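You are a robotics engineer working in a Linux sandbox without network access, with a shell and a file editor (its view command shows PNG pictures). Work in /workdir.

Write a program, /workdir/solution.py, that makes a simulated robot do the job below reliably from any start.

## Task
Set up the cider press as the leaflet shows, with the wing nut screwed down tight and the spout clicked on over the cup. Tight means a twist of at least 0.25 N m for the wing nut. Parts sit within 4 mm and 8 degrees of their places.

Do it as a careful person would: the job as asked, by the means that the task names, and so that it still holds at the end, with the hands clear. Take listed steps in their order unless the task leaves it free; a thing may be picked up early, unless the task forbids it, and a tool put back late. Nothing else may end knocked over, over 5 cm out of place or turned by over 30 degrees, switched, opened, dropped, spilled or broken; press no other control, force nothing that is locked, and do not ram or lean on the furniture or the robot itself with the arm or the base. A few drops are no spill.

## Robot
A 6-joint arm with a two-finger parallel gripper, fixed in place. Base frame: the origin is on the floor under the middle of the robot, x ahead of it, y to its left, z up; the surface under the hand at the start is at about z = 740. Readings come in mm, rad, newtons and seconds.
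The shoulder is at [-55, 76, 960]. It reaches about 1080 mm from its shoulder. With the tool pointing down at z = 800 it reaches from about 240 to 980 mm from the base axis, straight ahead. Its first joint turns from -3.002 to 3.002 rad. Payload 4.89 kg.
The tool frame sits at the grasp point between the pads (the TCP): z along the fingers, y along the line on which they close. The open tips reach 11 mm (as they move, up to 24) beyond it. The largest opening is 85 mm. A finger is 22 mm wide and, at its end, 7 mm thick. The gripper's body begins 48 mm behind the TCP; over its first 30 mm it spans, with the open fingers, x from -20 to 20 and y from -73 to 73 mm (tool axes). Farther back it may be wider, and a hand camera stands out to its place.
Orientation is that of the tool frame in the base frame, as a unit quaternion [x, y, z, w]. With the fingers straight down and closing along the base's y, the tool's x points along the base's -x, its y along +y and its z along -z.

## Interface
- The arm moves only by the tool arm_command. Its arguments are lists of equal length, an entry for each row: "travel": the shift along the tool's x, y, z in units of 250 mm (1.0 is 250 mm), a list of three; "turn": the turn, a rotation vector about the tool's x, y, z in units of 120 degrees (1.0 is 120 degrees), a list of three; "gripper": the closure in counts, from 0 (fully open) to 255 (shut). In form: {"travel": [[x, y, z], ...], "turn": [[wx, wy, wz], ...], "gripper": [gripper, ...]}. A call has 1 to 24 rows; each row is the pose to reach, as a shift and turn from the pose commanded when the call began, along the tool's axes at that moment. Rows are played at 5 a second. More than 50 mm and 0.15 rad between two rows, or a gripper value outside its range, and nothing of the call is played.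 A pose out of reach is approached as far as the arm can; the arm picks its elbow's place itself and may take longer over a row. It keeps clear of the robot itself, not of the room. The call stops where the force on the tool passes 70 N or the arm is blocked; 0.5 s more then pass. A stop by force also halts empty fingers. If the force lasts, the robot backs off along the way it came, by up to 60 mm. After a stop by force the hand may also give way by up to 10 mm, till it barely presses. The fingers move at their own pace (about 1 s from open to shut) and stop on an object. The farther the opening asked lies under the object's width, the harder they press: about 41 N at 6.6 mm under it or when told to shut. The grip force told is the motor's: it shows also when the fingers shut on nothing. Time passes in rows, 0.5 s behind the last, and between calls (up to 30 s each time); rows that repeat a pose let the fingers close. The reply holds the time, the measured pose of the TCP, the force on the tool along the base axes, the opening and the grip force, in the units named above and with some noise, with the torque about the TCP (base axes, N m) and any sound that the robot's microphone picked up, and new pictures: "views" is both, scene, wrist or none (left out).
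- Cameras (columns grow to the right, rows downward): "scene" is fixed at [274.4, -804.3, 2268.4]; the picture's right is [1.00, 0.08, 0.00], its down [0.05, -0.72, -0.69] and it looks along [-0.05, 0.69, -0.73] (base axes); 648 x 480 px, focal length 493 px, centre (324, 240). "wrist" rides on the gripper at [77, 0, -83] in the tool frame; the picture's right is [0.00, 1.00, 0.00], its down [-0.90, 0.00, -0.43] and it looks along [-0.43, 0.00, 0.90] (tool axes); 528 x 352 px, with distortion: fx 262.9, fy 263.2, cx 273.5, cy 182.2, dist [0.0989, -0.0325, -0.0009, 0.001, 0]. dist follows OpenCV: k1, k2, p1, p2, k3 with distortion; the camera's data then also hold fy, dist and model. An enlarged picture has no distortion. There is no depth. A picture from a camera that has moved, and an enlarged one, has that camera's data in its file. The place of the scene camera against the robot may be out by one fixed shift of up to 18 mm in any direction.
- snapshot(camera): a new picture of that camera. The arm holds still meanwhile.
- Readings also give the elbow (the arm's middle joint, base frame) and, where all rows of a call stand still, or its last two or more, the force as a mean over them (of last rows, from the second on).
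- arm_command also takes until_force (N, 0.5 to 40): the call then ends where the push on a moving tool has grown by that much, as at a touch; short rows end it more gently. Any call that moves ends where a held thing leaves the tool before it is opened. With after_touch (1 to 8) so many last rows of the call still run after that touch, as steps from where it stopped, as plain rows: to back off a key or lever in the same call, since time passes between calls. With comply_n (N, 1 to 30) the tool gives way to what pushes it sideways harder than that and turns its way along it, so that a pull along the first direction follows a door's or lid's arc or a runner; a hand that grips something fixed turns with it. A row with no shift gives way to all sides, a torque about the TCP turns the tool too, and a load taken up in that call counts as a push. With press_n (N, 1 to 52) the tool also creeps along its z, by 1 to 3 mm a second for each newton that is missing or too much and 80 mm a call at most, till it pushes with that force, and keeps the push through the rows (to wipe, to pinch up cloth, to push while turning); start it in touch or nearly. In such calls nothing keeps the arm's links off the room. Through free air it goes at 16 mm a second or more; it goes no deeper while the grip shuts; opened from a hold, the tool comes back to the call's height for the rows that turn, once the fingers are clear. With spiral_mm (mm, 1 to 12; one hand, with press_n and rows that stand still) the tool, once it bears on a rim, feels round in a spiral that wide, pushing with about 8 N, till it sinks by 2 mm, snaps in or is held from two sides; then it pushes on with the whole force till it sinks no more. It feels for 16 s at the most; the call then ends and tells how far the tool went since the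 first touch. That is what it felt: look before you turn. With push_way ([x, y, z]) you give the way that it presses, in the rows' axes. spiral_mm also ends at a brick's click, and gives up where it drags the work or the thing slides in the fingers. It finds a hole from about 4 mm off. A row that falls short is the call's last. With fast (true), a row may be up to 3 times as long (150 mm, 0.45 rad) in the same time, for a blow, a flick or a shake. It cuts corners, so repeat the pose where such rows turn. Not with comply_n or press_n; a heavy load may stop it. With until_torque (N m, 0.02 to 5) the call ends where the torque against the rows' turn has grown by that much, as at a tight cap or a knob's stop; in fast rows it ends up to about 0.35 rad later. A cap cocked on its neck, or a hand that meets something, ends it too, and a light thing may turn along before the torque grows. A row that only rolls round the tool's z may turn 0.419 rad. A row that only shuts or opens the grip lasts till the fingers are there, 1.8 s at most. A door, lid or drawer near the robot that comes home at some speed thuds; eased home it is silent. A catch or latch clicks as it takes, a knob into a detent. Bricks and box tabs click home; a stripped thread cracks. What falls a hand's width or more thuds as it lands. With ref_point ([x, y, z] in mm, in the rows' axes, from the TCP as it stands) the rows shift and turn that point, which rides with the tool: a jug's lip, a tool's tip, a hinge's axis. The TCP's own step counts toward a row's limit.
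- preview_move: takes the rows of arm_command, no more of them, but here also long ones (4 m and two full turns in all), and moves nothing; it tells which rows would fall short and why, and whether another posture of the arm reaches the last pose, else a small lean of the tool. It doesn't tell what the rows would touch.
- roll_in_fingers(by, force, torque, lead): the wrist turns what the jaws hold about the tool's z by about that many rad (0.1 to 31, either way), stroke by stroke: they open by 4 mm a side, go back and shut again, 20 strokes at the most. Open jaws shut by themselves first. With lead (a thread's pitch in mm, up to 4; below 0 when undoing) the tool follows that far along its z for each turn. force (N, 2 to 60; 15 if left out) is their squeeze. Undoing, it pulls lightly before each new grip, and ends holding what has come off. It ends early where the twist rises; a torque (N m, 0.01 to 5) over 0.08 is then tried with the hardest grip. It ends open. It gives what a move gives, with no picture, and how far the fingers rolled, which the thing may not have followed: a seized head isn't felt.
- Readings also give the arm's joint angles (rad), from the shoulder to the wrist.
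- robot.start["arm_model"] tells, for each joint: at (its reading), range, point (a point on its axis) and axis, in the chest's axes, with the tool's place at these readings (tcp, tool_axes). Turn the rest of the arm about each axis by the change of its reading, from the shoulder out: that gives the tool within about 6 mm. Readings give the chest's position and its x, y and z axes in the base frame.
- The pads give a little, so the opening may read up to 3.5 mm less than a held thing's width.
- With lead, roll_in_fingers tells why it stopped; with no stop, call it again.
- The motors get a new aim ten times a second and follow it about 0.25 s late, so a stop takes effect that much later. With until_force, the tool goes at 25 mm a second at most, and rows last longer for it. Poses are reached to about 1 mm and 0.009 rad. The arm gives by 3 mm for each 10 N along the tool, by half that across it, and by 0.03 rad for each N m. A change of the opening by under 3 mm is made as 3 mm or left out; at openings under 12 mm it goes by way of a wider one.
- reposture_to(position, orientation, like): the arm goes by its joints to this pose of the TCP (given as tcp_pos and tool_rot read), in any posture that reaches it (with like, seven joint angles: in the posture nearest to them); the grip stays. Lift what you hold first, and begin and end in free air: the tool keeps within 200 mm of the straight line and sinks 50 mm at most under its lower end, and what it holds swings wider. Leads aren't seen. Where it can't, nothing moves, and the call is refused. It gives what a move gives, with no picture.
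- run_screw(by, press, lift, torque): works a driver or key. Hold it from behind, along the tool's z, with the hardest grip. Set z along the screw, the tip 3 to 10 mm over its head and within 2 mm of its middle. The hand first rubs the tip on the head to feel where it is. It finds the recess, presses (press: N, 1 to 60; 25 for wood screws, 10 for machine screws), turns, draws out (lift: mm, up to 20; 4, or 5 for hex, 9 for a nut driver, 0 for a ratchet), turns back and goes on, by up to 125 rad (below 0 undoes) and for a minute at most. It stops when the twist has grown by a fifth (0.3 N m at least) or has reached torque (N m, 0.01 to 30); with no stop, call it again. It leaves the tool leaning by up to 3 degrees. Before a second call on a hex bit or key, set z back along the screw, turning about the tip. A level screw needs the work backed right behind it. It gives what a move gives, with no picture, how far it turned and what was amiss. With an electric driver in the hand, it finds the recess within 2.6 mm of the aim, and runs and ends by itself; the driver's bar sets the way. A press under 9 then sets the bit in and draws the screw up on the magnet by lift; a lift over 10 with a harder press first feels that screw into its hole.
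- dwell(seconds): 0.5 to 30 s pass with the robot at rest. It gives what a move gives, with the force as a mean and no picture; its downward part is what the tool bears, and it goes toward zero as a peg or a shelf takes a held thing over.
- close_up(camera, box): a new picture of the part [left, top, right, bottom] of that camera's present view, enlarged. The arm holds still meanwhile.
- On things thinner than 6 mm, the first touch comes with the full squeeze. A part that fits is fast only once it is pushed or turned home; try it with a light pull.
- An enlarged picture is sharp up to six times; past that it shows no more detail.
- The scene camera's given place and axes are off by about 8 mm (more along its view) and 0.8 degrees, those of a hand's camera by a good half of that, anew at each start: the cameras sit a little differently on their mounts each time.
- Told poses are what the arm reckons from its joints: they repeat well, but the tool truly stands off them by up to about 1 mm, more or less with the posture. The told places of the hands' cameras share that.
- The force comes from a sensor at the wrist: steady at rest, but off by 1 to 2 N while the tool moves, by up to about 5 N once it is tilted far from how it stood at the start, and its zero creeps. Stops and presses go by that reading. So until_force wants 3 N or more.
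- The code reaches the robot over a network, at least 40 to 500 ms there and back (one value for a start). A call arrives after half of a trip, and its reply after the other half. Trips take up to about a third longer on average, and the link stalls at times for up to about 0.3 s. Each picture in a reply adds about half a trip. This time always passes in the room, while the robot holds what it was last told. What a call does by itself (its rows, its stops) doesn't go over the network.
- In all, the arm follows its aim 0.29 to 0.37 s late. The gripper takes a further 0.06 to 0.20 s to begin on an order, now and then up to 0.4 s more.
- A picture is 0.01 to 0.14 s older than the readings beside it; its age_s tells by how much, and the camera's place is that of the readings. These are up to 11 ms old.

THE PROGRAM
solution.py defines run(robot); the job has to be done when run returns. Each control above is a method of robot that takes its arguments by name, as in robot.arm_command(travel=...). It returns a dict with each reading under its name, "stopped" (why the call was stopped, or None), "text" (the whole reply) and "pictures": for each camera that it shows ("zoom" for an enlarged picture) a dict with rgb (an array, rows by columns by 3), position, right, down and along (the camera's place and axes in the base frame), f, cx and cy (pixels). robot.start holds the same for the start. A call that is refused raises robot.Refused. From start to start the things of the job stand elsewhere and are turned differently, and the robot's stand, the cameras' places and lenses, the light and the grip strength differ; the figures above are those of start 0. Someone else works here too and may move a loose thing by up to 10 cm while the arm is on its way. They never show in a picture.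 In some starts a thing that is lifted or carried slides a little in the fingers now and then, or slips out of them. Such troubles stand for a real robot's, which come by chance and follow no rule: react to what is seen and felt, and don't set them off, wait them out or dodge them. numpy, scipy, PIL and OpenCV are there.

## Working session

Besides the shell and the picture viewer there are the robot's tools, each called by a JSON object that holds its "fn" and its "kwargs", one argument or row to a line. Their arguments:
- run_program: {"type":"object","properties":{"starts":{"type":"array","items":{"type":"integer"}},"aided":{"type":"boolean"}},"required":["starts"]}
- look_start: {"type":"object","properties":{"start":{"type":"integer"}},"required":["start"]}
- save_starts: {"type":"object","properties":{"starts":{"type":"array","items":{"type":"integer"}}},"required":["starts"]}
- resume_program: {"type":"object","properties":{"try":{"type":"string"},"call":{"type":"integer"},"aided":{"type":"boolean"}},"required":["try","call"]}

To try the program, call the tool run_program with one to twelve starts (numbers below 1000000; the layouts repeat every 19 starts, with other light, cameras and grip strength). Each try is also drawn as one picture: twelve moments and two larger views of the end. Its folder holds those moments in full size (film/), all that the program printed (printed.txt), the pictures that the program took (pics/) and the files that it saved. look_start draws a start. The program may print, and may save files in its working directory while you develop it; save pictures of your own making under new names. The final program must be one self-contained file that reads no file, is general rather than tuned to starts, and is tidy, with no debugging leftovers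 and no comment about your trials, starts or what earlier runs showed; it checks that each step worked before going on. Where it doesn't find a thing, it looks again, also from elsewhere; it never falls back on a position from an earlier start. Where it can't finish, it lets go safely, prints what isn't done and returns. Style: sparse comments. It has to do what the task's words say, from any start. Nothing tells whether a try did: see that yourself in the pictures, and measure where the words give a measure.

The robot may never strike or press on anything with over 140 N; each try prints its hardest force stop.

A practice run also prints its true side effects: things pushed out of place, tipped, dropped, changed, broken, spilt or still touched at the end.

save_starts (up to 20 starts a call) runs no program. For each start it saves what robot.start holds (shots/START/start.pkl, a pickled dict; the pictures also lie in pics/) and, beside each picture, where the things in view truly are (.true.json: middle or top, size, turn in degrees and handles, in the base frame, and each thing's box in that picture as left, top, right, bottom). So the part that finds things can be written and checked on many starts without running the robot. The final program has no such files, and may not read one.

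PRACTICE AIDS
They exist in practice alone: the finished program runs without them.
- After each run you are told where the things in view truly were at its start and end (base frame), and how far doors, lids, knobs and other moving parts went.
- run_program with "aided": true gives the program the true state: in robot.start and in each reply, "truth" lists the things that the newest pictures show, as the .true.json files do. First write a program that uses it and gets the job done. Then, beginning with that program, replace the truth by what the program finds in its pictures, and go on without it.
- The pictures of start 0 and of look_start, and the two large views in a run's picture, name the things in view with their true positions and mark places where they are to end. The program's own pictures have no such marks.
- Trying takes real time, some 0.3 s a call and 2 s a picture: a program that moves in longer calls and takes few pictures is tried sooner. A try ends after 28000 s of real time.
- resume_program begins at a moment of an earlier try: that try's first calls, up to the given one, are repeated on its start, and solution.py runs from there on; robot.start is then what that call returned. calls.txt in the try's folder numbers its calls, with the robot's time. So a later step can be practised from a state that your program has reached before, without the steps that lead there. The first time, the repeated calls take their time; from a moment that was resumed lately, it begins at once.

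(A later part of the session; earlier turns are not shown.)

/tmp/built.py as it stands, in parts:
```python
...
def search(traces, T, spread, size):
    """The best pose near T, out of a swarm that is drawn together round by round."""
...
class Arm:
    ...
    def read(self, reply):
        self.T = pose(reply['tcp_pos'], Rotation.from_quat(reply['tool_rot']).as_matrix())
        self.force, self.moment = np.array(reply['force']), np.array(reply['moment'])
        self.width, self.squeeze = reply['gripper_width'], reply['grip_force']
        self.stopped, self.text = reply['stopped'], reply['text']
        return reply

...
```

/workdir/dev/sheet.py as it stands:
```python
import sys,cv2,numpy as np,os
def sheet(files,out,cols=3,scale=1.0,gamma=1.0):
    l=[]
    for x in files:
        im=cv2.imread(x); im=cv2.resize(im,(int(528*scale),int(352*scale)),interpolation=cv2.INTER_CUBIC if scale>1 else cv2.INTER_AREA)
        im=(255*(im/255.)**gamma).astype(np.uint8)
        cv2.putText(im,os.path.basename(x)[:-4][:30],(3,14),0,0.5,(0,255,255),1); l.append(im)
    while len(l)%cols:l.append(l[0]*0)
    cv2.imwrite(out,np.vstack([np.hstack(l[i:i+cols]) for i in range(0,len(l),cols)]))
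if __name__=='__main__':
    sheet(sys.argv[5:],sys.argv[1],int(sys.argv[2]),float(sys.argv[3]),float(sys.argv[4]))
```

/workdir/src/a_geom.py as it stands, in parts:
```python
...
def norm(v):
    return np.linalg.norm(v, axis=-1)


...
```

{"fn": "run_program", "kwargs": {
  "starts": [55,59,60,61,63,64,65,66,67,68,69,70]
}}

```text
start 55: the program ran to its end; ended at 1408 s after 599 calls; force stops 0; side effects: none; picture: runs/033_start55/film.png
truly, at the start (base frame, mm): cider press stand middle [649.0, 211.0, 852.0], turned -45.0 degrees; drain plate middle [456.0, 308.0, 756.0], turned -45.0 degrees; apple pulp basket middle [447.0, 476.0, 783.0], turned -45.0 degrees; half board middle [853.0, 122.0, 760.0], turned -45.0 degrees; half board middle [949.0, 26.0, 760.0], turned -45.0 degrees; press block middle [725.0, 57.0, 757.0], turned 45.0 degrees; press block middle [759.0, 23.0, 757.0], turned 45.0 degrees; press block middle [740.0, -116.0, 751.0], turned -31.0 degrees; press block middle [827.0, -45.0, 757.0], turned 45.0 degrees; pressure plate middle [907.0, -61.0, 756.0], turned -45.0 degrees; cider cup middle [564.0, 388.0, 766.0], turned -45.0 degrees; wing nut middle [854.0, -124.0, 760.0], turned 163.0 degrees; juice spout middle [353.0, 420.0, 758.0], turned -128.0 degrees
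truly, at the end (base frame, mm): cider press stand middle [649.0, 211.0, 852.0], turned -45.0 degrees; drain plate middle [674.0, 235.0, 818.0], turned -75.0 degrees; apple pulp basket middle [675.0, 235.0, 849.0], turned -45.0 degrees; half board middle [696.0, 256.0, 885.0], turned -45.0 degrees; half board middle [653.0, 214.0, 885.0], turned 135.0 degrees; press block middle [691.0, 252.0, 916.0], turned -44.0 degrees; press block middle [691.0, 218.0, 902.0], turned 45.0 degrees; press block middle [658.0, 217.0, 916.0], turned -45.0 degrees; press block middle [658.0, 252.0, 902.0], turned -135.0 degrees; pressure plate middle [674.0, 235.0, 937.0], turned 44.0 degrees; cider cup middle [587.0, 148.0, 774.0], turned -45.0 degrees; wing nut middle [673.0, 235.0, 961.0], turned 136.0 degrees; juice spout middle [603.0, 166.0, 816.0], turned -45.0 degrees; painted tray middle [448.0, 398.0, 747.0], turned -45.0 degrees; painted tray middle [837.0, 9.0, 747.0], turned -45.0 degrees
[241 p52] SLIP block [ 295. -200.   46.]
[257 p58] EXAMINED block [ 295. -200.   10.] 0 0.75
[297 p65] SLIP pressure plate [375. -42. 162.]
[315 p71] EXAMINED pressure plate [375. -42.  15.] 1 0.83
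[536 p103] SLIP spout [-294.  -99.  261.]
[552 p109] EXAMINED spout [-330.  -99.   17.] 1 0.69
The cider press is set up.

start 59: the program ran to its end; ended at 1279 s after 580 calls; force stops 0; side effects: none; picture: runs/033_start59/film.png
truly, at the start (base frame, mm): cider press stand middle [649.0, 352.0, 852.0], turned -45.0 degrees; drain plate middle [456.0, 449.0, 756.0], turned -45.0 degrees; apple pulp basket middle [447.0, 617.0, 783.0], turned -45.0 degrees; half board middle [853.0, 264.0, 760.0], turned -45.0 degrees; half board middle [949.0, 167.0, 760.0], turned -45.0 degrees; press block middle [725.0, 198.0, 757.0], turned 45.0 degrees; press block middle [759.0, 164.0, 757.0], turned 45.0 degrees; press block middle [968.0, 38.0, 751.0], turned 33.0 degrees; press block middle [835.0, 115.0, 757.0], turned 56.0 degrees; pressure plate middle [907.0, 80.0, 756.0], turned -45.0 degrees; cider cup middle [564.0, 529.0, 766.0], turned -45.0 degrees; wing nut middle [815.0, -56.0, 756.0], turned -160.0 degrees; juice spout middle [370.0, 553.0, 758.0], turned 132.0 degrees
truly, at the end (base frame, mm): cider press stand middle [649.0, 352.0, 852.0], turned -45.0 degrees; drain plate middle [673.0, 376.0, 818.0], turned -46.0 degrees; apple pulp basket middle [674.0, 376.0, 849.0], turned -45.0 degrees; half board middle [695.0, 397.0, 885.0], turned -45.0 degrees; half board middle [652.0, 354.0, 885.0], turned 135.0 degrees; press block middle [691.0, 393.0, 916.0], turned 135.0 degrees; press block middle [657.0, 393.0, 902.0], turned 45.0 degrees; press block middle [656.0, 359.0, 916.0], turned 135.0 degrees; press block middle [690.0, 359.0, 902.0], turned -135.0 degrees; pressure plate middle [674.0, 376.0, 937.0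], turned 46.0 degrees; cider cup middle [586.0, 289.0, 774.0], turned -90.0 degrees; wing nut middle [673.0, 376.0, 961.0], turned -1.0 degrees; juice spout middle [604.0, 307.0, 816.0], turned -45.0 degrees; painted tray middle [448.0, 540.0, 747.0], turned -45.0 degrees; painted tray middle [836.0, 151.0, 747.0], turned -45.0 degrees
[277 p60] EXAMINED wing nut [-257.   70.   16.] 121 0.24
[312 p76] VENTURE 0
[332 p85] EXAMINED wing nut [-156. -177.   22.] 91 0.26
[338 p88] EXAMINED wing nut [ -21. -121.   14.] 108 0.34
[352 p94] EXAMINED wing nut [148. 212.  29.] 89 0.34
The cider press is set up.

start 60: the program ran to its end; ended at 1084 s after 532 calls; force stops 0; side effects: none; picture: runs/033_start60/film.png
truly, at the start (base frame, mm): cider press stand middle [755.0, 246.0, 852.0], turned -45.0 degrees; drain plate middle [562.0, 343.0, 756.0], turned -45.0 degrees; apple pulp basket middle [553.0, 511.0, 783.0], turned -45.0 degrees; half board middle [959.0, 158.0, 760.0], turned -45.0 degrees; half board middle [1055.0, 61.0, 760.0], turned -45.0 degrees; press block middle [832.0, 92.0, 757.0], turned 45.0 degrees; press block middle [865.0, 58.0, 757.0], turned 45.0 degrees; press block middle [899.0, 24.0, 757.0], turned 45.0 degrees; press block middle [933.0, -10.0, 757.0], turned 45.0 degrees; pressure plate middle [1013.0, -26.0, 756.0], turned -45.0 degrees; cider cup middle [670.0, 423.0, 766.0], turned -45.0 degrees; wing nut middle [899.0, -127.0, 757.0], turned -11.0 degrees; juice spout middle [435.0, 473.0, 758.0], turned 145.0 degrees; painted tray middle [554.0, 434.0, 747.0], turned -45.0 degrees; coffee jug middle [478.0, 903.0, 975.0], turned 45.0 degrees
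truly, at the end (base frame, mm): cider press stand middle [715.0, 173.0, 852.0], turned -47.0 degrees; drain plate middle [741.0, 196.0, 818.0], turned -47.0 degrees; apple pulp basket middle [741.0, 195.0, 849.0], turned -48.0 degrees; half board middle [719.0, 174.0, 885.0], turned 132.0 degrees; half board middle [764.0, 216.0, 885.0], turned -48.0 degrees; press block middle [723.0, 180.0, 916.0], turned 133.0 degrees; press block middle [757.0, 178.0, 902.0], turned 43.0 degrees; press block middle [724.0, 213.0, 902.0], turned 42.0 degrees; press block middle [758.0, 212.0, 916.0], turned 133.0 degrees; pressure plate middle [740.0, 196.0, 937.0], turned -2.0 degrees; cider cup middle [650.0, 112.0, 774.0], turned -32.0 degrees; wing nut middle [740.0, 196.0, 961.0], turned 126.0 degrees; juice spout middle [668.0, 129.0, 816.0], turned -48.0 degrees; painted tray middle [943.0, 45.0, 747.0], turned -45.0 degrees
[128 p35] PLAN ASIDE half board 0.57 1061 (np.float64(44.287190585387876), 2)
[132 p36] PLAN ASIDE half board 0.58 1105 (np.float64(44.287190585387876), 2)
[156 p40] EXAMINED half board [-302.   17.   20.] 0 0.81
The cider press is set up.

start 61: the program ran to its end; ended at 1397 s after 649 calls; force stops 0; side effects: none; picture: runs/033_start61/film.png
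truly, at the start (base frame, mm): cider press stand middle [614.0, 317.0, 852.0], turned -45.0 degrees; drain plate middle [404.0, 413.0, 756.0], turned -41.0 degrees; apple pulp basket middle [385.0, 580.0, 783.0], turned -41.0 degrees; half board middle [818.0, 228.0, 760.0], turned -45.0 degrees; half board middle [914.0, 132.0, 760.0], turned -45.0 degrees; press block middle [689.0, 175.0, 757.0], turned -137.0 degrees; press block middle [703.0, 106.0, 757.0], turned -120.0 degrees; press block middle [817.0, -8.0, 757.0], turned 103.0 degrees; press block middle [792.0, 61.0, 757.0], turned 45.0 degrees; pressure plate middle [872.0, 45.0, 756.0], turned -45.0 degrees; cider cup middle [491.0, 504.0, 766.0], turned -41.0 degrees; wing nut middle [713.0, -34.0, 754.0], turned 4.0 degrees; juice spout middle [331.0, 490.0, 758.0], turned -180.0 degrees; painted tray middle [390.0, 503.0, 747.0], turned -41.0 degrees
truly, at the end (base frame, mm): cider press stand middle [614.0, 317.0, 852.0], turned -45.0 degrees; drain plate middle [639.0, 341.0, 818.0], turned -57.0 degrees; apple pulp basket middle [638.0, 342.0, 849.0], turned -45.0 degrees; half board middle [660.0, 363.0, 885.0], turned -45.0 degrees; half board middle [617.0, 320.0, 885.0], turned 135.0 degrees; press block middle [620.0, 325.0, 916.0], turned -46.0 degrees; press block middle [655.0, 359.0, 916.0], turned -46.0 degrees; press block middle [655.0, 324.0, 902.0], turned -135.0 degrees; press block middle [621.0, 359.0, 902.0], turned 45.0 degrees; pressure plate middle [638.0, 342.0, 937.0], turned -121.0 degrees; cider cup middle [550.0, 254.0, 774.0], turned -41.0 degrees; wing nut middle [638.0, 341.0, 961.0], turned -40.0 degrees; juice spout middle [568.0, 271.0, 816.0], turned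 -45.0 degrees; painted tray middle [801.0, 115.0, 747.0], turned -45.0 degrees; painted tray middle [390.0, 503.0, 747.0], turned -41.0 degrees
[253 p52] SLIP block [104. -75. 259.]
[270 p58] EXAMINED block [ 110. -108.    9.] 89 0.77
[271 p58] PLAN ASIDE block 4.38 1387 (np.float64(82.3), 29)
[274 p59] PLAN ASIDE block 4.5 1412 (np.float64(82.3), 30)
[282 p60] SLIP block [ 110. -109.   49.]
[298 p66] EXAMINED block [ 103. -110.    8.] 88 0.81
[299 p66] PLAN ASIDE block 6.71 1302 (np.float64(82.3), 34)
[302 p67] PLAN ASIDE block 4.56 1337 (np.float64(82.3), 25)
[326 p71] EXAMINED block [212. -90.  17.] 0 0.84
[568 p108] SLIP spout [-123. -106.  261.]
[584 p114] EXAMINED spout [ -49. -101.   25.] 2 0.77
[585 p114] PLAN ASIDE spout 3.06 3486 (np.float64(33.82755029750768), 2)
[588 p115] PLAN ASIDE spout 3.08 3440 (np.float64(33.831974368873645), 2)
[608 p119] EXAMINED spout [-236.   -0.   17.] 2 0.74
The cider press is set up.

start 63: the program ran to its end; ended at 1310 s after 555 calls; force stops 0; side effects: none; picture: runs/033_start63/film.png
truly, at the start (base frame, mm): cider press stand middle [614.0, 175.0, 852.0], turned -45.0 degrees; drain plate middle [421.0, 272.0, 756.0], turned -45.0 degrees; apple pulp basket middle [412.0, 441.0, 783.0], turned -45.0 degrees; half board middle [818.0, 87.0, 760.0], turned -45.0 degrees; half board middle [914.0, -9.0, 760.0], turned -45.0 degrees; press block middle [690.0, 21.0, 757.0], turned 45.0 degrees; press block middle [724.0, -13.0, 757.0], turned 45.0 degrees; press block middle [744.0, -90.0, 757.0], turned -133.0 degrees; press block middle [997.0, -72.0, 751.0], turned -126.0 degrees; pressure plate middle [872.0, -97.0, 756.0], turned -45.0 degrees; cider cup middle [529.0, 352.0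, 766.0], turned -45.0 degrees; wing nut middle [757.0, -198.0, 754.0], turned -28.0 degrees; juice spout middle [257.0, 368.0, 758.0], turned -152.0 degrees; coffee jug middle [337.0, 832.0, 975.0], turned 45.0 degrees; painted tray middle [412.0, 363.0, 747.0], turned -45.0 degrees; blue t-shirt middle [638.0, 732.0, 773.0], its own corners (two of the hem, then the upper outer ends) [[594.0, 685.0, 741.0], [635.0, 720.0, 741.0], [733.0, 688.0, 741.0], [549.0, 746.0, 741.0]], the middle of its top edge [694.0, 771.0, 742.0], 18% lying open
truly, at the end (base frame, mm): cider press stand middle [614.0, 175.0, 852.0], turned -45.0 degrees; drain plate middle [637.0, 200.0, 818.0], turned -90.0 degrees; apple pulp basket middle [637.0, 200.0, 849.0], turned -45.0 degrees; half board middle [659.0, 221.0, 885.0], turned -45.0 degrees; half board middle [615.0, 178.0, 885.0], turned 135.0 degrees; press block middle [655.0, 217.0, 916.0], turned 135.0 degrees; press block middle [655.0, 183.0, 902.0], turned 45.0 degrees; press block middle [621.0, 183.0, 916.0], turned -44.0 degrees; pressure plate middle [637.0, 200.0, 937.0], turned 50.0 degrees; cider cup middle [550.0, 113.0, 774.0], turned -75.0 degrees; wing nut middle [638.0, 200.0, 961.0], turned -17.0 degrees; juice spout middle [299.0, 335.0, 758.0], turned -136.0 degrees; painted tray middle [412.0, 363.0, 747.0], turned -45.0 degrees
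[63 p18] SLIP basket [-330.   10.   84.]
[79 p24] EXAMINED basket [-319.   12.   43.] 0 0.62
[204 p48] SLIP block [212. -88.  58.]
[221 p54] EXAMINED block [215. -87.  17.] 2 0.69
[314 p71] SLIP pressure plate [255. -29. 259.]
[330 p77] EXAMINED pressure plate [296. -35.  16.] 1 0.69
[541 p107] SLIP spout [-295. -139.  261.]
Stopped: row 7 steps farther than a row can; nothing moved. Not done: spout

start 64: the program ran to its end; ended at 956 s after 402 calls; force stops 0; side effects: none; picture: runs/033_start64/film.png
truly, at the start (base frame, mm): cider press stand middle [578.0, 282.0, 852.0], turned -45.0 degrees; drain plate middle [385.0, 378.0, 756.0], turned -45.0 degrees; apple pulp basket middle [377.0, 547.0, 783.0], turned -45.0 degrees; half board middle [782.0, 193.0, 760.0], turned -45.0 degrees; half board middle [845.0, 104.0, 760.0], turned 23.0 degrees; press block middle [655.0, 127.0, 757.0], turned 45.0 degrees; press block middle [689.0, 93.0, 757.0], turned 45.0 degrees; press block middle [723.0, 60.0, 757.0], turned 45.0 degrees; press block middle [647.0, -19.0, 751.0], turned -45.0 degrees; pressure plate middle [785.0, -32.0, 756.0], turned 135.0 degrees; cider cup middle [493.0, 458.0, 766.0], turned -45.0 degrees; wing nut middle [781.0, -138.0, 757.0], turned -63.0 degrees; juice spout middle [265.0, 435.0, 758.0], turned -11.0 degrees; painted tray middle [766.0, 80.0, 747.0], turned -45.0 degrees
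truly, at the end (base frame, mm): cider press stand middle [578.0, 282.0, 852.0], turned -45.0 degrees; drain plate middle [603.0, 305.0, 818.0], turned -73.0 degrees; apple pulp basket middle [603.0, 306.0, 849.0], turned -45.0 degrees; half board middle [625.0, 327.0, 885.0], turned -45.0 degrees; half board middle [581.0, 284.0, 885.0], turned 135.0 degrees; press block middle [587.0, 322.0, 902.0], turned 45.0 degrees; press block middle [621.0, 289.0, 902.0], turned 45.0 degrees; press block middle [621.0, 323.0, 916.0], turned -44.0 degrees; press block middle [587.0, 289.0, 916.0], turned 135.0 degrees; pressure plate middle [603.0, 306.0, 937.0], turned 60.0 degrees; cider cup middle [494.0, 458.0, 766.0], turned -45.0 degrees; wing nut middle [782.0, -138.0, 757.0], turned -63.0 degrees; juice spout middle [265.0, 434.0, 758.0], turned -11.0 degrees; painted tray middle [377.0, 469.0, 747.0], turned -45.0 degrees
truly, parts that move: radio tuning knob turns from 0 (shut) to 270 (open) degrees: 0 at the start, 0 to 0 on the way, 0 at the end
[97 p28] EXAMINED half board [266.  60.  15.] 158 0.3
[109 p34] EXAMINED half board [234. -12.  20.] 2 0.67
[213 p55] SLIP block [162. -90. 184.]
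[229 p61] EXAMINED block [188.  33.  17.] 1 0.71
[287 p73] PLAN ASIDE block 0.93 1051 (np.float64(82.3), 0)
[352 p87] EXAMINED wing nut [-347.   84.   17.] 165 0.24
[387 p103] VENTURE 0
Stopped: row 10 steps farther than a row can; nothing moved. Not done: wing nut, cup, spout

start 65: the program ran to its end; ended at 1380 s after 599 calls; force stops 0; side effects: none; picture: runs/033_start65/film.png
truly, at the start (base frame, mm): cider press stand middle [578.0, 211.0, 852.0], turned -45.0 degrees; drain plate middle [385.0, 308.0, 756.0], turned -45.0 degrees; apple pulp basket middle [377.0, 476.0, 783.0], turned -45.0 degrees; half board middle [782.0, 122.0, 760.0], turned -45.0 degrees; half board middle [879.0, 26.0, 760.0], turned -45.0 degrees; press block middle [655.0, 57.0, 757.0], turned 45.0 degrees; press block middle [689.0, 23.0, 757.0], turned 45.0 degrees; press block middle [758.0, 9.0, 757.0], turned 37.0 degrees; press block middle [757.0, -45.0, 757.0], turned 45.0 degrees; pressure plate middle [837.0, -61.0, 756.0], turned -45.0 degrees; cider cup middle [493.0, 388.0, 766.0], turned -45.0 degrees; wing nut middle [743.0, -181.0, 754.0], turned -66.0 degrees; juice spout middle [289.0, 419.0, 758.0], turned -115.0 degrees; painted tray middle [377.0, 398.0, 747.0], turned -45.0 degrees; coffee jug middle [302.0, 867.0, 975.0], turned 45.0 degrees
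truly, at the end (base frame, mm): cider press stand middle [632.0, 241.0, 852.0], turned -45.0 degrees; drain plate middle [657.0, 265.0, 818.0], turned 46.0 degrees; apple pulp basket middle [657.0, 265.0, 849.0], turned -44.0 degrees; half board middle [678.0, 287.0, 885.0], turned -45.0 degrees; half board middle [636.0, 243.0, 885.0], turned 135.0 degrees; press block middle [641.0, 248.0, 916.0], turned 136.0 degrees; press block middle [674.0, 248.0, 902.0], turned -134.0 degrees; press block middle [674.0, 282.0, 916.0], turned -44.0 degrees; press block middle [640.0, 282.0, 902.0], turned -134.0 degrees; pressure plate middle [657.0, 265.0, 937.0], turned 46.0 degrees; cider cup middle [570.0, 177.0, 774.0], turned -80.0 degrees; wing nut middle [656.0, 265.0, 961.0], turned -11.0 degrees; juice spout middle [587.0, 195.0, 816.0], turned -44.0 degrees; painted tray middle [766.0, 9.0, 747.0], turned -45.0 degrees; cider press leaflet middle [870.0, 387.0, 873.0], turned -47.0 degrees; painted tray middle [377.0, 398.0, 747.0], turned -45.0 degrees
[299 p71] EXAMINED wing nut [-382.   29.   13.] 170 0.27
[334 p87] VENTURE 0
[347 p93] EXAMINED wing nut [ 48. 154.  36.] 87 0.33
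[353 p96] EXAMINED wing nut [ 27. 158.  27.] 95 0.32
[374 p105] EXAMINED wing nut [ 48. 154.  46.] 82 0.35
[380 p108] EXAMINED wing nut [113. 149.  38.] 92 0.36
The cider press is set up.

start 66: the program ran to its end; ended at 1289 s after 562 calls; force stops 0; side effects: none; picture: runs/033_start66/film.png
truly, at the start (base frame, mm): cider press stand middle [578.0, 352.0, 852.0], turned -45.0 degrees; drain plate middle [385.0, 449.0, 756.0], turned -45.0 degrees; apple pulp basket middle [377.0, 617.0, 783.0], turned -45.0 degrees; half board middle [782.0, 264.0, 760.0], turned -45.0 degrees; half board middle [879.0, 167.0, 760.0], turned -45.0 degrees; press block middle [655.0, 198.0, 757.0], turned 45.0 degrees; press block middle [689.0, 164.0, 757.0], turned 45.0 degrees; press block middle [723.0, 130.0, 757.0], turned 45.0 degrees; press block middle [757.0, 96.0, 757.0], turned 45.0 degrees; pressure plate middle [836.0, 80.0, 756.0], turned -45.0 degrees; cider cup middle [493.0, 529.0, 766.0], turned -45.0 degrees; wing nut middle [803.0, -48.0, 757.0], turned 125.0 degrees; juice spout middle [311.0, 511.0, 758.0], turned -76.0 degrees
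truly, at the end (base frame, mm): cider press stand middle [578.0, 352.0, 852.0], turned -45.0 degrees; drain plate middle [603.0, 377.0, 818.0], turned -75.0 degrees; apple pulp basket middle [603.0, 377.0, 849.0], turned -45.0 degrees; half board middle [625.0, 398.0, 885.0], turned -45.0 degrees; half board middle [582.0, 355.0, 885.0], turned 135.0 degrees; press block middle [586.0, 360.0, 916.0], turned 134.0 degrees; press block middle [586.0, 394.0, 902.0], turned 44.0 degrees; press block middle [620.0, 393.0, 916.0], turned -46.0 degrees; press block middle [620.0, 360.0, 902.0], turned 44.0 degrees; pressure plate middle [603.0, 377.0, 937.0], turned -121.0 degrees; cider cup middle [516.0, 289.0, 774.0], turned -60.0 degrees; wing nut middle [602.0, 376.0, 961.0], turned 156.0 degrees; juice spout middle [533.0, 307.0, 816.0], turned -45.0 degrees; painted tray middle [766.0, 151.0, 747.0], turned -45.0 degrees; painted tray middle [377.0, 539.0, 747.0], turned -45.0 degrees
[156 p37] SLIP block [307. -90. 157.]
[172 p43] EXAMINED block [309. -97.  17.] 1 0.76
[267 p62] SLIP block [163. -88.  57.]
[284 p68] EXAMINED block [ 166. -102.   17.] 0 0.76
The cider press is set up.

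start 67: the program ran to its end; ended at 951 s after 480 calls; force stops 0; side effects: none; picture: runs/033_start67/film.png
truly, at the start (base frame, mm): cider press stand middle [614.0, 387.0, 852.0], turned -45.0 degrees; drain plate middle [421.0, 484.0, 756.0], turned -45.0 degrees; apple pulp basket middle [412.0, 653.0, 783.0], turned -45.0 degrees; half board middle [818.0, 299.0, 760.0], turned -45.0 degrees; half board middle [914.0, 203.0, 760.0], turned -45.0 degrees; press block middle [690.0, 233.0, 757.0], turned 45.0 degrees; press block middle [699.0, 177.0, 757.0], turned 48.0 degrees; press block middle [720.0, 41.0, 751.0], turned -35.0 degrees; press block middle [792.0, 132.0, 757.0], turned 45.0 degrees; pressure plate middle [872.0, 115.0, 756.0], turned -45.0 degrees; cider cup middle [529.0, 564.0, 766.0], turned -45.0 degrees; wing nut middle [809.0, -26.0, 754.0], turned -55.0 degrees; juice spout middle [324.0, 553.0, 758.0], turned -50.0 degrees; painted tray middle [412.0, 575.0, 747.0], turned -45.0 degrees
truly, at the end (base frame, mm): cider press stand middle [614.0, 388.0, 852.0], turned -45.0 degrees; drain plate middle [638.0, 412.0, 818.0], turned -45.0 degrees; apple pulp basket middle [638.0, 412.0, 849.0], turned -45.0 degrees; half board middle [659.0, 434.0, 885.0], turned -45.0 degrees; half board middle [616.0, 391.0, 885.0], turned 135.0 degrees; press block middle [622.0, 429.0, 902.0], turned 45.0 degrees; press block middle [621.0, 395.0, 916.0], turned 135.0 degrees; press block middle [655.0, 395.0, 902.0], turned 45.0 degrees; press block middle [654.0, 429.0, 916.0], turned -45.0 degrees; pressure plate middle [639.0, 412.0, 937.0], turned 45.0 degrees; cider cup middle [550.0, 324.0, 774.0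], turned -90.0 degrees; wing nut middle [638.0, 412.0, 961.0], turned 0.0 degrees; juice spout middle [568.0, 342.0, 816.0], turned -45.0 degrees; painted tray middle [412.0, 575.0, 747.0], turned -45.0 degrees; painted tray middle [801.0, 186.0, 747.0], turned -45.0 degrees
The cider press is set up.

start 68: the program ran to its end; ended at 1048 s after 488 calls; force stops 0; side effects: none; picture: runs/033_start68/film.png
truly, at the start (base frame, mm): cider press stand middle [649.0, 282.0, 852.0], turned -45.0 degrees; drain plate middle [456.0, 378.0, 756.0], turned -45.0 degrees; apple pulp basket middle [447.0, 547.0, 783.0], turned -45.0 degrees; half board middle [853.0, 193.0, 760.0], turned -45.0 degrees; half board middle [949.0, 97.0, 760.0], turned -45.0 degrees; press block middle [725.0, 127.0, 757.0], turned 45.0 degrees; press block middle [636.0, 71.0, 751.0], turned 119.0 degrees; press block middle [806.0, 71.0, 757.0], turned -146.0 degrees; press block middle [827.0, 26.0, 757.0], turned 45.0 degrees; pressure plate middle [907.0, 9.0, 756.0], turned -45.0 degrees; cider cup middle [564.0, 458.0, 766.0], turned -45.0 degrees; wing nut middle [837.0, -66.0, 760.0], turned -155.0 degrees; juice spout middle [314.0, 496.0, 758.0], turned -46.0 degrees; painted tray middle [448.0, 469.0, 747.0], turned -45.0 degrees
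truly, at the end (base frame, mm): cider press stand middle [649.0, 282.0, 852.0], turned -45.0 degrees; drain plate middle [673.0, 306.0, 818.0], turned -46.0 degrees; apple pulp basket middle [673.0, 306.0, 849.0], turned -45.0 degrees; half board middle [695.0, 327.0, 885.0], turned -45.0 degrees; half board middle [652.0, 285.0, 885.0], turned 135.0 degrees; press block middle [691.0, 323.0, 916.0], turned -44.0 degrees; press block middle [657.0, 288.0, 916.0], turned -44.0 degrees; press block middle [690.0, 289.0, 902.0], turned -135.0 degrees; press block middle [657.0, 323.0, 902.0], turned 45.0 degrees; pressure plate middle [673.0, 305.0, 937.0], turned 46.0 degrees; cider cup middle [586.0, 219.0, 774.0], turned -75.0 degrees; wing nut middle [673.0, 306.0, 961.0], turned 166.0 degrees; juice spout middle [603.0, 236.0, 816.0], turned -45.0 degrees; painted tray middle [448.0, 469.0, 747.0], turned -45.0 degrees; painted tray middle [836.0, 80.0, 747.0], turned -45.0 degrees
The cider press is set up.

start 69: the program ran to its end; ended at 1355 s after 549 calls; force stops 0; side effects: cider nut on the floor; picture: runs/033_start69/film.png
truly, at the start (base frame, mm): cider press stand middle [614.0, 387.0, 852.0], turned -45.0 degrees; drain plate middle [420.0, 553.0, 756.0], turned -50.0 degrees; apple pulp basket middle [427.0, 722.0, 783.0], turned -50.0 degrees; half board middle [818.0, 291.0, 760.0], turned -45.0 degrees; half board middle [914.0, 195.0, 760.0], turned -45.0 degrees; press block middle [690.0, 226.0, 757.0], turned 45.0 degrees; press block middle [724.0, 192.0, 757.0], turned 45.0 degrees; press block middle [832.0, 192.0, 757.0], turned 135.0 degrees; press block middle [777.0, -30.0, 751.0], turned 164.0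 degrees; pressure plate middle [872.0, 108.0, 756.0], turned -45.0 degrees; cider cup middle [526.0, 650.0, 766.0], turned 142.0 degrees; wing nut middle [807.0, 49.0, 760.0], turned -45.0 degrees; juice spout middle [314.0, 685.0, 758.0], turned 67.0 degrees; painted tray middle [420.0, 644.0, 747.0], turned -50.0 degrees
truly, at the end (base frame, mm): cider press stand middle [614.0, 387.0, 852.0], turned -45.0 degrees; drain plate middle [638.0, 411.0, 818.0], turned -50.0 degrees; apple pulp basket middle [639.0, 412.0, 849.0], turned -45.0 degrees; half board middle [660.0, 433.0, 885.0], turned -45.0 degrees; half board middle [616.0, 390.0, 885.0], turned 135.0 degrees; press block middle [621.0, 394.0, 916.0], turned 135.0 degrees; press block middle [655.0, 395.0, 902.0], turned -135.0 degrees; press block middle [655.0, 428.0, 916.0], turned 135.0 degrees; pressure plate middle [639.0, 411.0, 937.0], turned -135.0 degrees; cider cup middle [526.0, 650.0, 766.0], turned 142.0 degrees; wing nut middle [1552.0, -533.0, 14.0], turned -4.0 degrees; juice spout middle [314.0, 684.0, 758.0], turned 67.0 degrees; painted tray middle [801.0, 179.0, 747.0], turned -45.0 degrees
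[93 p23] SLIP half board [212.  43.  65.]
[109 p29] EXAMINED half board [232.  33.  19.] 1 0.77
[208 p48] SLIP block [216. -94. 194.]
[224 p54] EXAMINED block [229.  20.  17.] 1 0.72
[346 p78] SLIP wing nut [ 375. -137.  182.]
[362 p84] EXAMINED wing nut [ 355. -157.   19.] 91 0.66
[363 p84] PLAN ASIDE wing nut 2.02 965 (np.float64(74.4), 1)
[367 p85] PLAN ASIDE wing nut 2.25 910 (np.float64(74.4), 2)
[378 p86] SLIP wing nut [ 359. -129.  280.]
[418 p102] VENTURE 0
[447 p115] VENTURE 0
[460 p121] EXAMINED wing nut [  3. 238.  36.] 67 0.36
[480 p130] EXAMINED wing nut [-117.  229.   21.] 102 0.27
[489 p134] VENTURE 1
[490 p134] PLAN ASIDE wing nut 3.34 1194 (np.float64(7.1), 24)
[499 p138] EXAMINED wing nut [  4. 241.  31.] 67 0.35
[511 p144] EXAMINED wing nut [-12. 222.  17.] 76 0.31
[530 p152] VENTURE 0
[538 p156] VENTURE 0
[547 p160] VENTURE 0
Stopped: the wing nut was not found. Not done: wing nut, cup, spout

start 70: the program ran to its end; ended at 1279 s after 593 calls; force stops 0; side effects: none; picture: runs/033_start70/film.png
truly, at the start (base frame, mm): cider press stand middle [649.0, 423.0, 852.0], turned -45.0 degrees; drain plate middle [456.0, 520.0, 756.0], turned -45.0 degrees; apple pulp basket middle [447.0, 688.0, 783.0], turned -45.0 degrees; half board middle [853.0, 334.0, 760.0], turned -45.0 degrees; half board middle [949.0, 238.0, 760.0], turned -45.0 degrees; press block middle [725.0, 269.0, 757.0], turned 45.0 degrees; press block middle [738.0, 218.0, 757.0], turned 31.0 degrees; press block middle [793.0, 201.0, 757.0], turned 45.0 degrees; press block middle [827.0, 167.0, 757.0], turned 45.0 degrees; pressure plate middle [907.0, 151.0, 756.0], turned -45.0 degrees; cider cup middle [564.0, 600.0, 766.0], turned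 -45.0 degrees; wing nut middle [731.0, 99.0, 754.0], turned -73.0 degrees; juice spout middle [370.0, 628.0, 758.0], turned 135.0 degrees; painted tray middle [836.0, 221.0, 747.0], turned -45.0 degrees
truly, at the end (base frame, mm): cider press stand middle [649.0, 423.0, 852.0], turned -45.0 degrees; drain plate middle [674.0, 448.0, 818.0], turned -19.0 degrees; apple pulp basket middle [674.0, 447.0, 849.0], turned -45.0 degrees; half board middle [695.0, 469.0, 885.0], turned -45.0 degrees; half board middle [653.0, 425.0, 885.0], turned 135.0 degrees; press block middle [657.0, 431.0, 916.0], turned 134.0 degrees; press block middle [691.0, 463.0, 916.0], turned -45.0 degrees; press block middle [657.0, 464.0, 902.0], turned 45.0 degrees; press block middle [691.0, 430.0, 902.0], turned 45.0 degrees; pressure plate middle [674.0, 447.0, 937.0], turned 32.0 degrees; cider cup middle [587.0, 360.0, 774.0], turned -90.0 degrees; wing nut middle [673.0, 447.0, 961.0], turned -1.0 degrees; juice spout middle [603.0, 377.0, 816.0], turned -45.0 degrees; painted tray middle [447.0, 610.0, 747.0], turned -45.0 degrees; painted tray middle [836.0, 221.0, 747.0], turned -45.0 degrees; cider press leaflet middle [867.0, 650.0, 873.0], turned -46.0 degrees
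[120 p28] SLIP half board [343.  47.  60.]
[136 p34] EXAMINED half board [336.  45.  19.] 0 0.75
[202 p46] MISSED 5.5 0.1 [ 0.2 -0.8  1.1] [-0.34 -0.12 -0.08]
[210 p49] EXAMINED block [278.   5.  16.] 0 0.78
[302 p66] SLIP pressure plate [375. -46. 135.]
[318 p72] EXAMINED pressure plate [375. -44.  15.] 0 0.77
[533 p104] SLIP spout [-342.  -87.   58.]
[549 p110] EXAMINED spout [-343.  -76.   17.] 1 0.72
The cider press is set up.
```

```bash
cd /workdir; tail -n 12 runs/033_start63/notes.txt; tail -n 8 runs/033_start63/log.txt | cut -c1-420; echo; tail -n 14 runs/033_start64/notes.txt; tail -n 8 runs/033_start64/log.txt | cut -c1-420; grep -n "found" runs/033_start64/notes.txt; ls runs/033_start64 | head -5
```

```text
[526 p105] seated cup [-0.17  0.33  1.06] [ 0.32 -0.12  0.  ] 0.69
[526 p105] CHECKPOINT s11
[527 p105] plan spout -0.01
[531 p106] refit spout 0.61 0.69 2.42 0.31 [ 0.5  -0.08  0.21]
[531 p106] plan spout -0.2
[534 p107] refit spout 0.76 0.79 1.44 0.48 [0.31 0.44 0.17]
[534 p107] refit spout 0.69 0.72 1.77 0.24 [ 0.01 -0.02  0.02]
[539 p107] gripped 28.0 40.3 [0.  0.5 0.6] [ 0.27 -0.18  0.32]
[540 p107] lifted 28.0 40.1 [-0.2  1.  -0.3] [-0.16 -0.07 -0.01]
[541 p107] SLIP spout [-295. -139.  261.]
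[544 p107] CHECKPOINT slip544
[551 p110] sightings spout 150 (-336, -144, 16, 0, 0.61) (-335, -144, 16, 1, 0.59) (-333, -152, 13, 145, 0.41) (-329, -172, 14, 94, 0.35)
[551] close_up {'camera': 'wrist', 'box': [123.5313670620148, 31.373743527369612, 429.62726522006136, 235.43767563273397]}
   1.78 times; it has an f, cx and cy of its own
[552] arm_command {}
   clock: 1307.9 | tcp_pos: [323.5, 357.8, 1060.3] | tool_rot: [-0.381, 0.919, -0.038, -0.096] | force: [0.1, 0.2, 0.1] | moment: [-0.03, -0.05, -0.04] | gripper_width: 85.2 | grip_force: 0.0 | joint angles: [0.644, -0.021, 0.0, 1.765, 1.536, 1.595, -0.14] | elbow: [49.0, -0.0, 1384.9] | joints allow a turn about the tool's z of: [3.142, -2.793] | chest position: [-0.1, -0.1, 960.0] | chest axes: [[1.0, 0.0, 0.0], [0
[553] close_up {'camera': 'wrist', 'box': [228.16652076606067, 100.24351318108322, 325.1665066675007, 164.91017044870992]}
   5.46 times; it has an f, cx and cy of its own
[555] arm_command {}
   clock: 1310.2 | tcp_pos: [323.6, 357.8, 1060.3] | tool_rot: [-0.381, 0.919, -0.038, -0.097] | force: [0.0, 0.1, 0.4] | mean force: [-0.04, 0.13, 0.24] | moment: [-0.03, -0.08, -0.04] | gripper_width: 85.2 | grip_force: 0.1 | joint angles: [0.644, -0.021, 0.0, 1.765, 1.538, 1.595, -0.141] | elbow: [49.0, -0.0, 1384.9] | joints allow a turn about the tool's z of: [3.142, -2.793] | chest position: [-0.1, -0.1, 960.0]

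[336 p82] lower 4 [-0.07  0.01  3.83] [ 0.  -0.3 -0.4] False
[337 p82] lower -3 [-0.17 -0.19  0.53] [-0.3  0.1 -0.3] True
[342 p83] seated pressure plate [ 0.01 -0.01  0.1 ] [ 0.2  -0.49 -0.  ] 0.71
[342 p83] CHECKPOINT s9
[343 p83] plan wing nut 0.05
[346 p84] refit wing nut 0.21 0.23 7.83 0.53 [-1.01 -0.43 -0.04]
[352 p87] sightings wing nut 61.1 (-347, 83, 17, 165, 0.24) (-292, 71, 41, 95, 0.22) (-313, 75, 48, 64, 0.2) (-329, 89, 11, 165, 0.18) (-310, 81, 13, 12, 0.19)
[352 p87] EXAMINED wing nut [-347.   84.   17.] 165 0.24
[358 p90] sightings wing nut 150 (-218, 8, 17, 77, 0.27) (-196, -6, 21, 111, 0.23) (-195, -13, 47, 127, 0.19) (-181, -15, 15, 75, 0.18) (-206, -23, 12, 92, 0.16) (-197, -28, 23, 73, 0.13)
[365 p93] sightings wing nut 150 (-205, 4, 35, 95, 0.24) (-205, 0, 13, 113, 0.22) (-216, 0, 15, 72, 0.21) (-220, 5, 19, 71, 0.19) (-222, 6, 16, 95, 0.17) (-207, -23, 12, 77, 0.14)
[372 p96] sightings wing nut 150 (-210, 13, 19, 106, 0.23) (-222, 1, 27, 74, 0.21) (-223, 2, 15, 89, 0.15)
[379 p99] sightings wing nut 150 (-186, 17, 35, 89, 0.28) (-180, -4, 21, 94, 0.26) (-184, -7, 34, 112, 0.25) (-181, -8, 21, 108, 0.25) (-192, -7, 33, 114, 0.24) (-209, 3, 33, 104, 0.23)
[387 p103] VENTURE 0
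[395 p106] sightings wing nut 150 (-303, -263, 18, 80, 0.29) (-282, -268, 11, 98, 0.22) (-299, -262, 27, 78, 0.14)
[398] close_up {'camera': 'wrist', 'box': [126.4705754077749, 30.009757912979538, 430.66024705390447, 232.8028723437326]}
   1.79 times; it has an f, cx and cy of its own
[399] arm_command {}
   clock: 953.7 | tcp_pos: [330.7, 201.0, 1039.7] | tool_rot: [-0.379, 0.916, 0.051, 0.12] | force: [0.1, 0.1, 0.1] | moment: [0.0, 0.01, -0.01] | gripper_width: 84.9 | grip_force: 0.0 | joint angles: [0.096, -0.616, 0.0, 2.323, 1.909, 1.405, -0.67] | elbow: [-185.0, -17.2, 1306.7] | joints allow a turn about the tool's z of: [3.665, -2.269] | chest position: [-0.1, 0.1, 960.1] | chest axes: [[1.0, 0.0, 0.0], [0.0, 1
[400] close_up {'camera': 'wrist', 'box': [125.22176854244427, 30.196386081226592, 429.21032249241694, 232.85542204787504]}
   1.79 times; it has an f, cx and cy of its own
[402] arm_command {}
   clock: 956.2 | tcp_pos: [330.6, 200.9, 1057.1] | tool_rot: [-0.379, 0.916, 0.05, 0.12] | force: [0.3, -0.5, -0.4] | moment: [0.06, 0.02, -0.01] | gripper_width: 84.9 | grip_force: 0.0 | joint angles: [0.098, -0.621, 0.0, 2.279, 1.861, 1.407, -0.67] | elbow: [-187.0, -17.1, 1305.9] | joints allow a turn about the tool's z of: [3.665, -2.269] | chest position: [-0.0, 0.1, 960.1] | chest axes: [[1.0, 0.0, 0.0], [0.0,
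8:[23 p11] found tray [-277.48  -47.89    7.  ] 0.52
9:[23 p11] found tray [273.15 -46.96   7.  ] 0.5
15:[23 p11] found basket [-330.15   11.82   43.79] 0.62
16:[23 p11] found drain plate [-205.17 -101.41   17.09] 0.78
17:[23 p11] found half board [314.47  28.19  20.46] 0.79
18:[23 p11] found half board [207.77  46.63  20.22] 0.61
19:[23 p11] found pressure plate [ 368.46 -111.51   15.84] 0.69
20:[23 p11] found cup [-185.12   31.27   26.55] 0.62
21:[23 p11] found block [163.09 -90.06  17.36] 0.69
22:[23 p11] found block [259.3  -90.16  17.42] 0.61
23:[23 p11] found block [210.79 -89.95  17.32] 0.59
24:[23 p11] found block [ 261.74 -198.46   11.2 ] 0.54
25:[23 p11] found wing nut [-310.51   78.88   20.53] 0.4
26:[23 p11] found spout [-329.72 -146.1    18.1 ] 0.51
calls.txt
exam_028.jpg
exam_034.jpg
exam_061.jpg
exam_087.jpg
```

View /workdir/runs/033_start69/film.png

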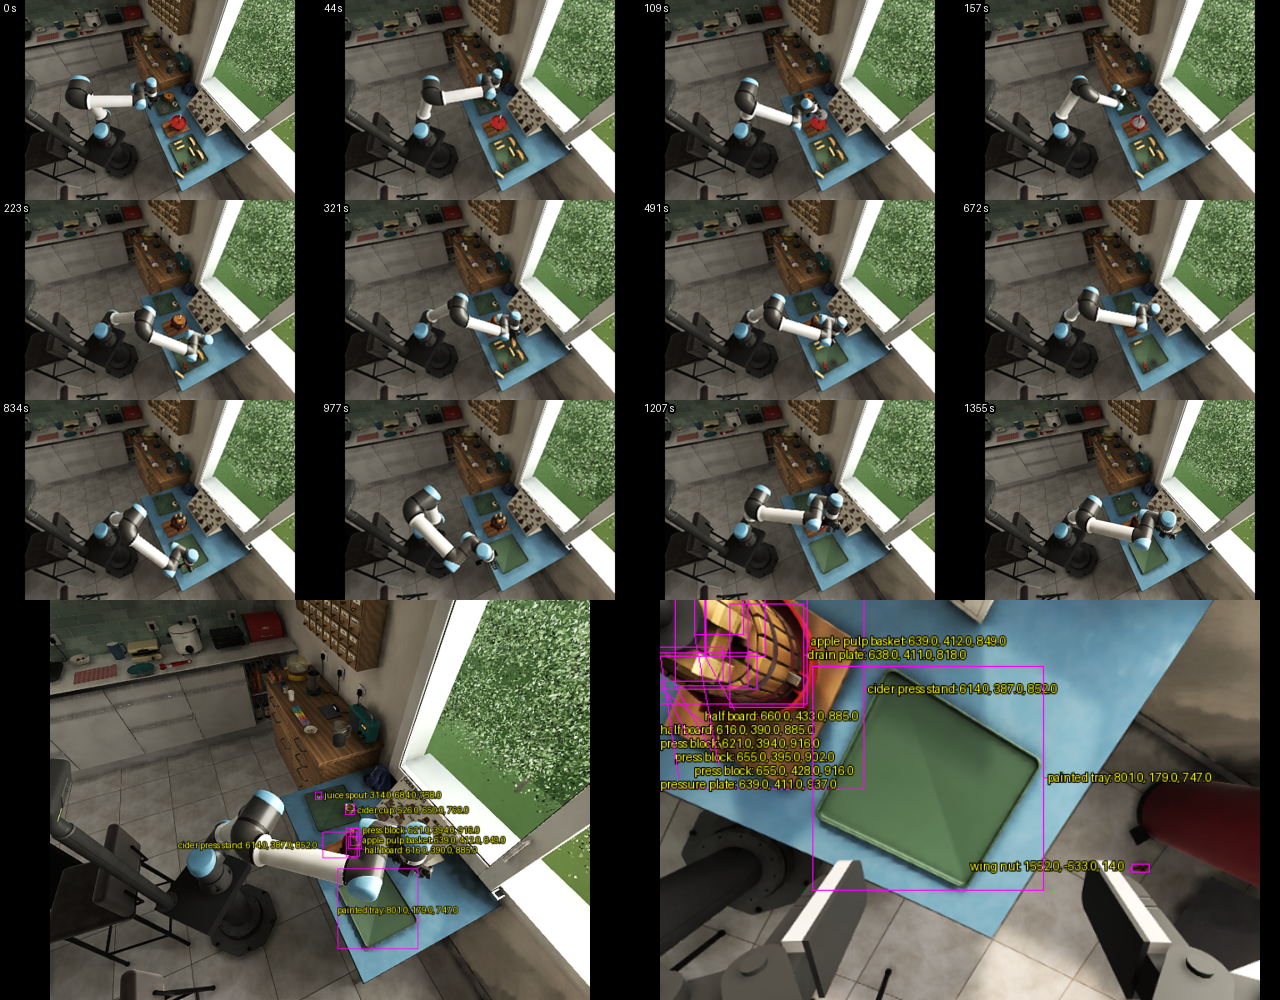

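```bash
cd /workdir; cat > dev/slips.py <<'E'
import glob,re,sys,numpy as np
rows=[]
for f in sorted(glob.glob('/workdir/runs/0*/notes.txt')):
    r=f.split('/')[-2]
    if int(r[:3])<int(sys.argv[1]): continue
    L=open(f).read().split('\n')
    for i,l in enumerate(L):
        m=re.search(r'\] (SLIP|slip) ([a-z ]+?) \[(.*?)\]',l)
        if not m: continue
        p=np.array(m[3].split(),float); res=None
        for k in L[i+1:]:
            e=re.search(r'EXAMINED '+m[2]+r' \[(.*?)\] (\d+) ([\d.]+)',k)
            if e and float(e[3])>0.45: res=(np.array(e[1].split(),float),int(e[2])); break
            if re.search(r'\] (gripped|seated) ',k): break
        rows.append((p[2],m[2],r,p,res))
for z,k,r,p,res in sorted(rows,key=lambda r:r[0]):
    print(r[:3],r[9:],k,p.astype(int).tolist(),'->',res and (int(np.linalg.norm((res[0]-p)[:2])),res[1]))
E
python3 dev/slips.py 24
```

```text
028 41 half board [206, 49, 40] -> (8, 2)
032 58 pressure plate [338, -46, 41] -> (17, 179)
033 55 block [295, -200, 46] -> (0, 0)
033 61 block [110, -109, 49] -> (7, 88)
030 43 block [163, -89, 52] -> (0, 0)
024 30 block [308, -88, 54] -> (0, 1)
031 61 pressure plate [376, -43, 56] -> None
030 48 block [307, -88, 57] -> (1, 1)
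033 66 block [163, -88, 57] -> (14, 0)
028 36 block [211, -90, 58] -> (5, 0)
033 63 block [212, -88, 58] -> (3, 2)
033 70 spout [-342, -87, 58] -> (11, 1)
030 48 half board [343, 48, 60] -> (10, 1)
031 55 wing nut [381, -124, 60] -> None
033 70 half board [343, 47, 60] -> (7, 0)
033 69 half board [212, 43, 65] -> (22, 1)
028 31 cup [-256, 61, 66] -> (7, 0)
033 63 basket [-330, 10, 84] -> (11, 0)
028 35 drain plate [-205, -101, 109] -> (1, 0)
030 46 half board [342, 46, 111] -> (12, 1)
028 36 half board [269, -17, 117] -> (65, 0)
031 63 drain plate [-204, -102, 130] -> None
026 19 spout [-318, -151, 131] -> (1, 2)
024 23 spout [-322, -111, 132] -> (0, 1)
026 19 half board [344, 48, 133] -> (109, 1)
033 70 pressure plate [375, -46, 135] -> (2, 0)
024 25 block [210, -89, 152] -> (22, 90)
033 66 block [307, -90, 157] -> (7, 1)
033 55 pressure plate [375, -42, 162] -> (0, 1)
028 31 block [292, -17, 168] -> (1, 0)
028 33 basket [-335, -7, 176] -> (98, 21)
033 69 wing nut [375, -137, 182] -> (28, 91)
033 64 block [162, -90, 184] -> (125, 1)
031 64 half board [301, 11, 185] -> None
033 69 block [216, -94, 194] -> (114, 1)
028 31 wing nut [375, -136, 220] -> (120, 0)
024 30 pressure plate [375, -43, 247] -> (1, 0)
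028 37 pressure plate [254, -44, 258] -> (37, 1)
030 48 basket [-330, 10, 258] -> (112, 19)
024 22 block [142, -47, 259] -> (47, 89)
033 61 block [104, -75, 259] -> (33, 89)
033 63 pressure plate [255, -29, 259] -> (41, 1)
026 19 spout [-280, -146, 260] -> (38, 3)
028 32 spout [-235, -41, 260] -> (23, 2)
030 39 block [77, -16, 260] -> (28, 3)
026 19 half board [293, 143, 261] -> (6, 0)
028 37 spout [-116, -97, 261] -> (123, 128)
031 65 spout [-195, -98, 261] -> None
033 55 spout [-294, -99, 261] -> (36, 1)
033 61 spout [-123, -106, 261] -> (74, 2)
033 63 spout [-295, -139, 261] -> None
024 29 half board [186, -15, 263] -> (22, 1)
024 30 wing nut [127, -49, 263] -> (155, 91)
026 19 half board [295, 135, 263] -> (2, 0)
033 69 wing nut [359, -129, 280] -> None
024 25 basket [-297, 10, 286] -> (80, 0)
```

```bash
cd /workdir; for r in 59 64 65; do echo $r; grep "found wing\|found spout" runs/033_start$r/notes.txt; done; ls runs/033_start64/pics | sed -n 1,16p | tr '\n' ' '; python3 dev/sheet.py /tmp/s.png 2 1.4 0.8 runs/033_start64/fit_0{08,09,10,11}.jpg 2>&1 | tail -1; ls runs/033_start64/fit* | head -12 | tr '\n' ' '
```

```text
59
[23 p11] found wing nut [-300.97   77.08   20.77] 0.4
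[23 p11] found spout [-339.73  -88.22   18.11] 0.71
[360 p98] found wing nut [ 407.48 -207.03   14.45] 0.71
64
[23 p11] found wing nut [-310.51   78.88   20.53] 0.4
[23 p11] found spout [-329.72 -146.1    18.1 ] 0.51
65
[40 p18] found wing nut [-357.43   23.62   20.59] 0.47
[40 p18] found spout [-369.19 -147.37   18.02] 0.71
[388 p112] found wing nut [ 375.02 -257.     14.57] 0.72
000_scene.json 000_scene.png 000_wrist.json 000_wrist.png 002_zoom.json 002_zoom.png 003_zoom.json 003_zoom.png 006_zoom.json 006_zoom.png 010_zoom.json 010_zoom.png 013_zoom.json 013_zoom.png 015_zoom.json 015_zoom.png 
runs/033_start64/fit_002.jpg runs/033_start64/fit_003.jpg runs/033_start64/fit_004.jpg runs/033_start64/fit_005.jpg runs/033_start64/fit_006.jpg runs/033_start64/fit_007.jpg runs/033_start64/fit_011.jpg runs/033_start64/fit_012.jpg runs/033_start64/fit_013.jpg runs/033_start64/fit_014.jpg runs/033_start64/fit_015.jpg runs/033_start64/fit_016.jpg 
```

```bash
cd /workdir; ls runs/033_start64/pics/*.png | sed -n 8,14p | tr '\n' ' '; ls runs/033_start65/pics/*.png | sed -n 16,21p | tr '\n' ' '; python3 dev/sheet.py /tmp/s.png 2 1.2 0.8 $(ls runs/033_start64/pics/*.png | sed -n 12,13p) $(ls runs/033_start65/pics/*.png | sed -n 19,20p) $(ls runs/033_start59/pics/*.png | sed -n 12,13p)
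```

```text
runs/033_start64/pics/015_zoom.png runs/033_start64/pics/020_zoom.png runs/033_start64/pics/024_zoom.png runs/033_start64/pics/025_zoom.png runs/033_start64/pics/028_zoom.png runs/033_start64/pics/029_zoom.png runs/033_start64/pics/035_zoom.png runs/033_start65/pics/042_zoom.png runs/033_start65/pics/046_zoom.png runs/033_start65/pics/047_zoom.png runs/033_start65/pics/050_zoom.png runs/033_start65/pics/051_zoom.png runs/033_start65/pics/057_zoom.png 
```

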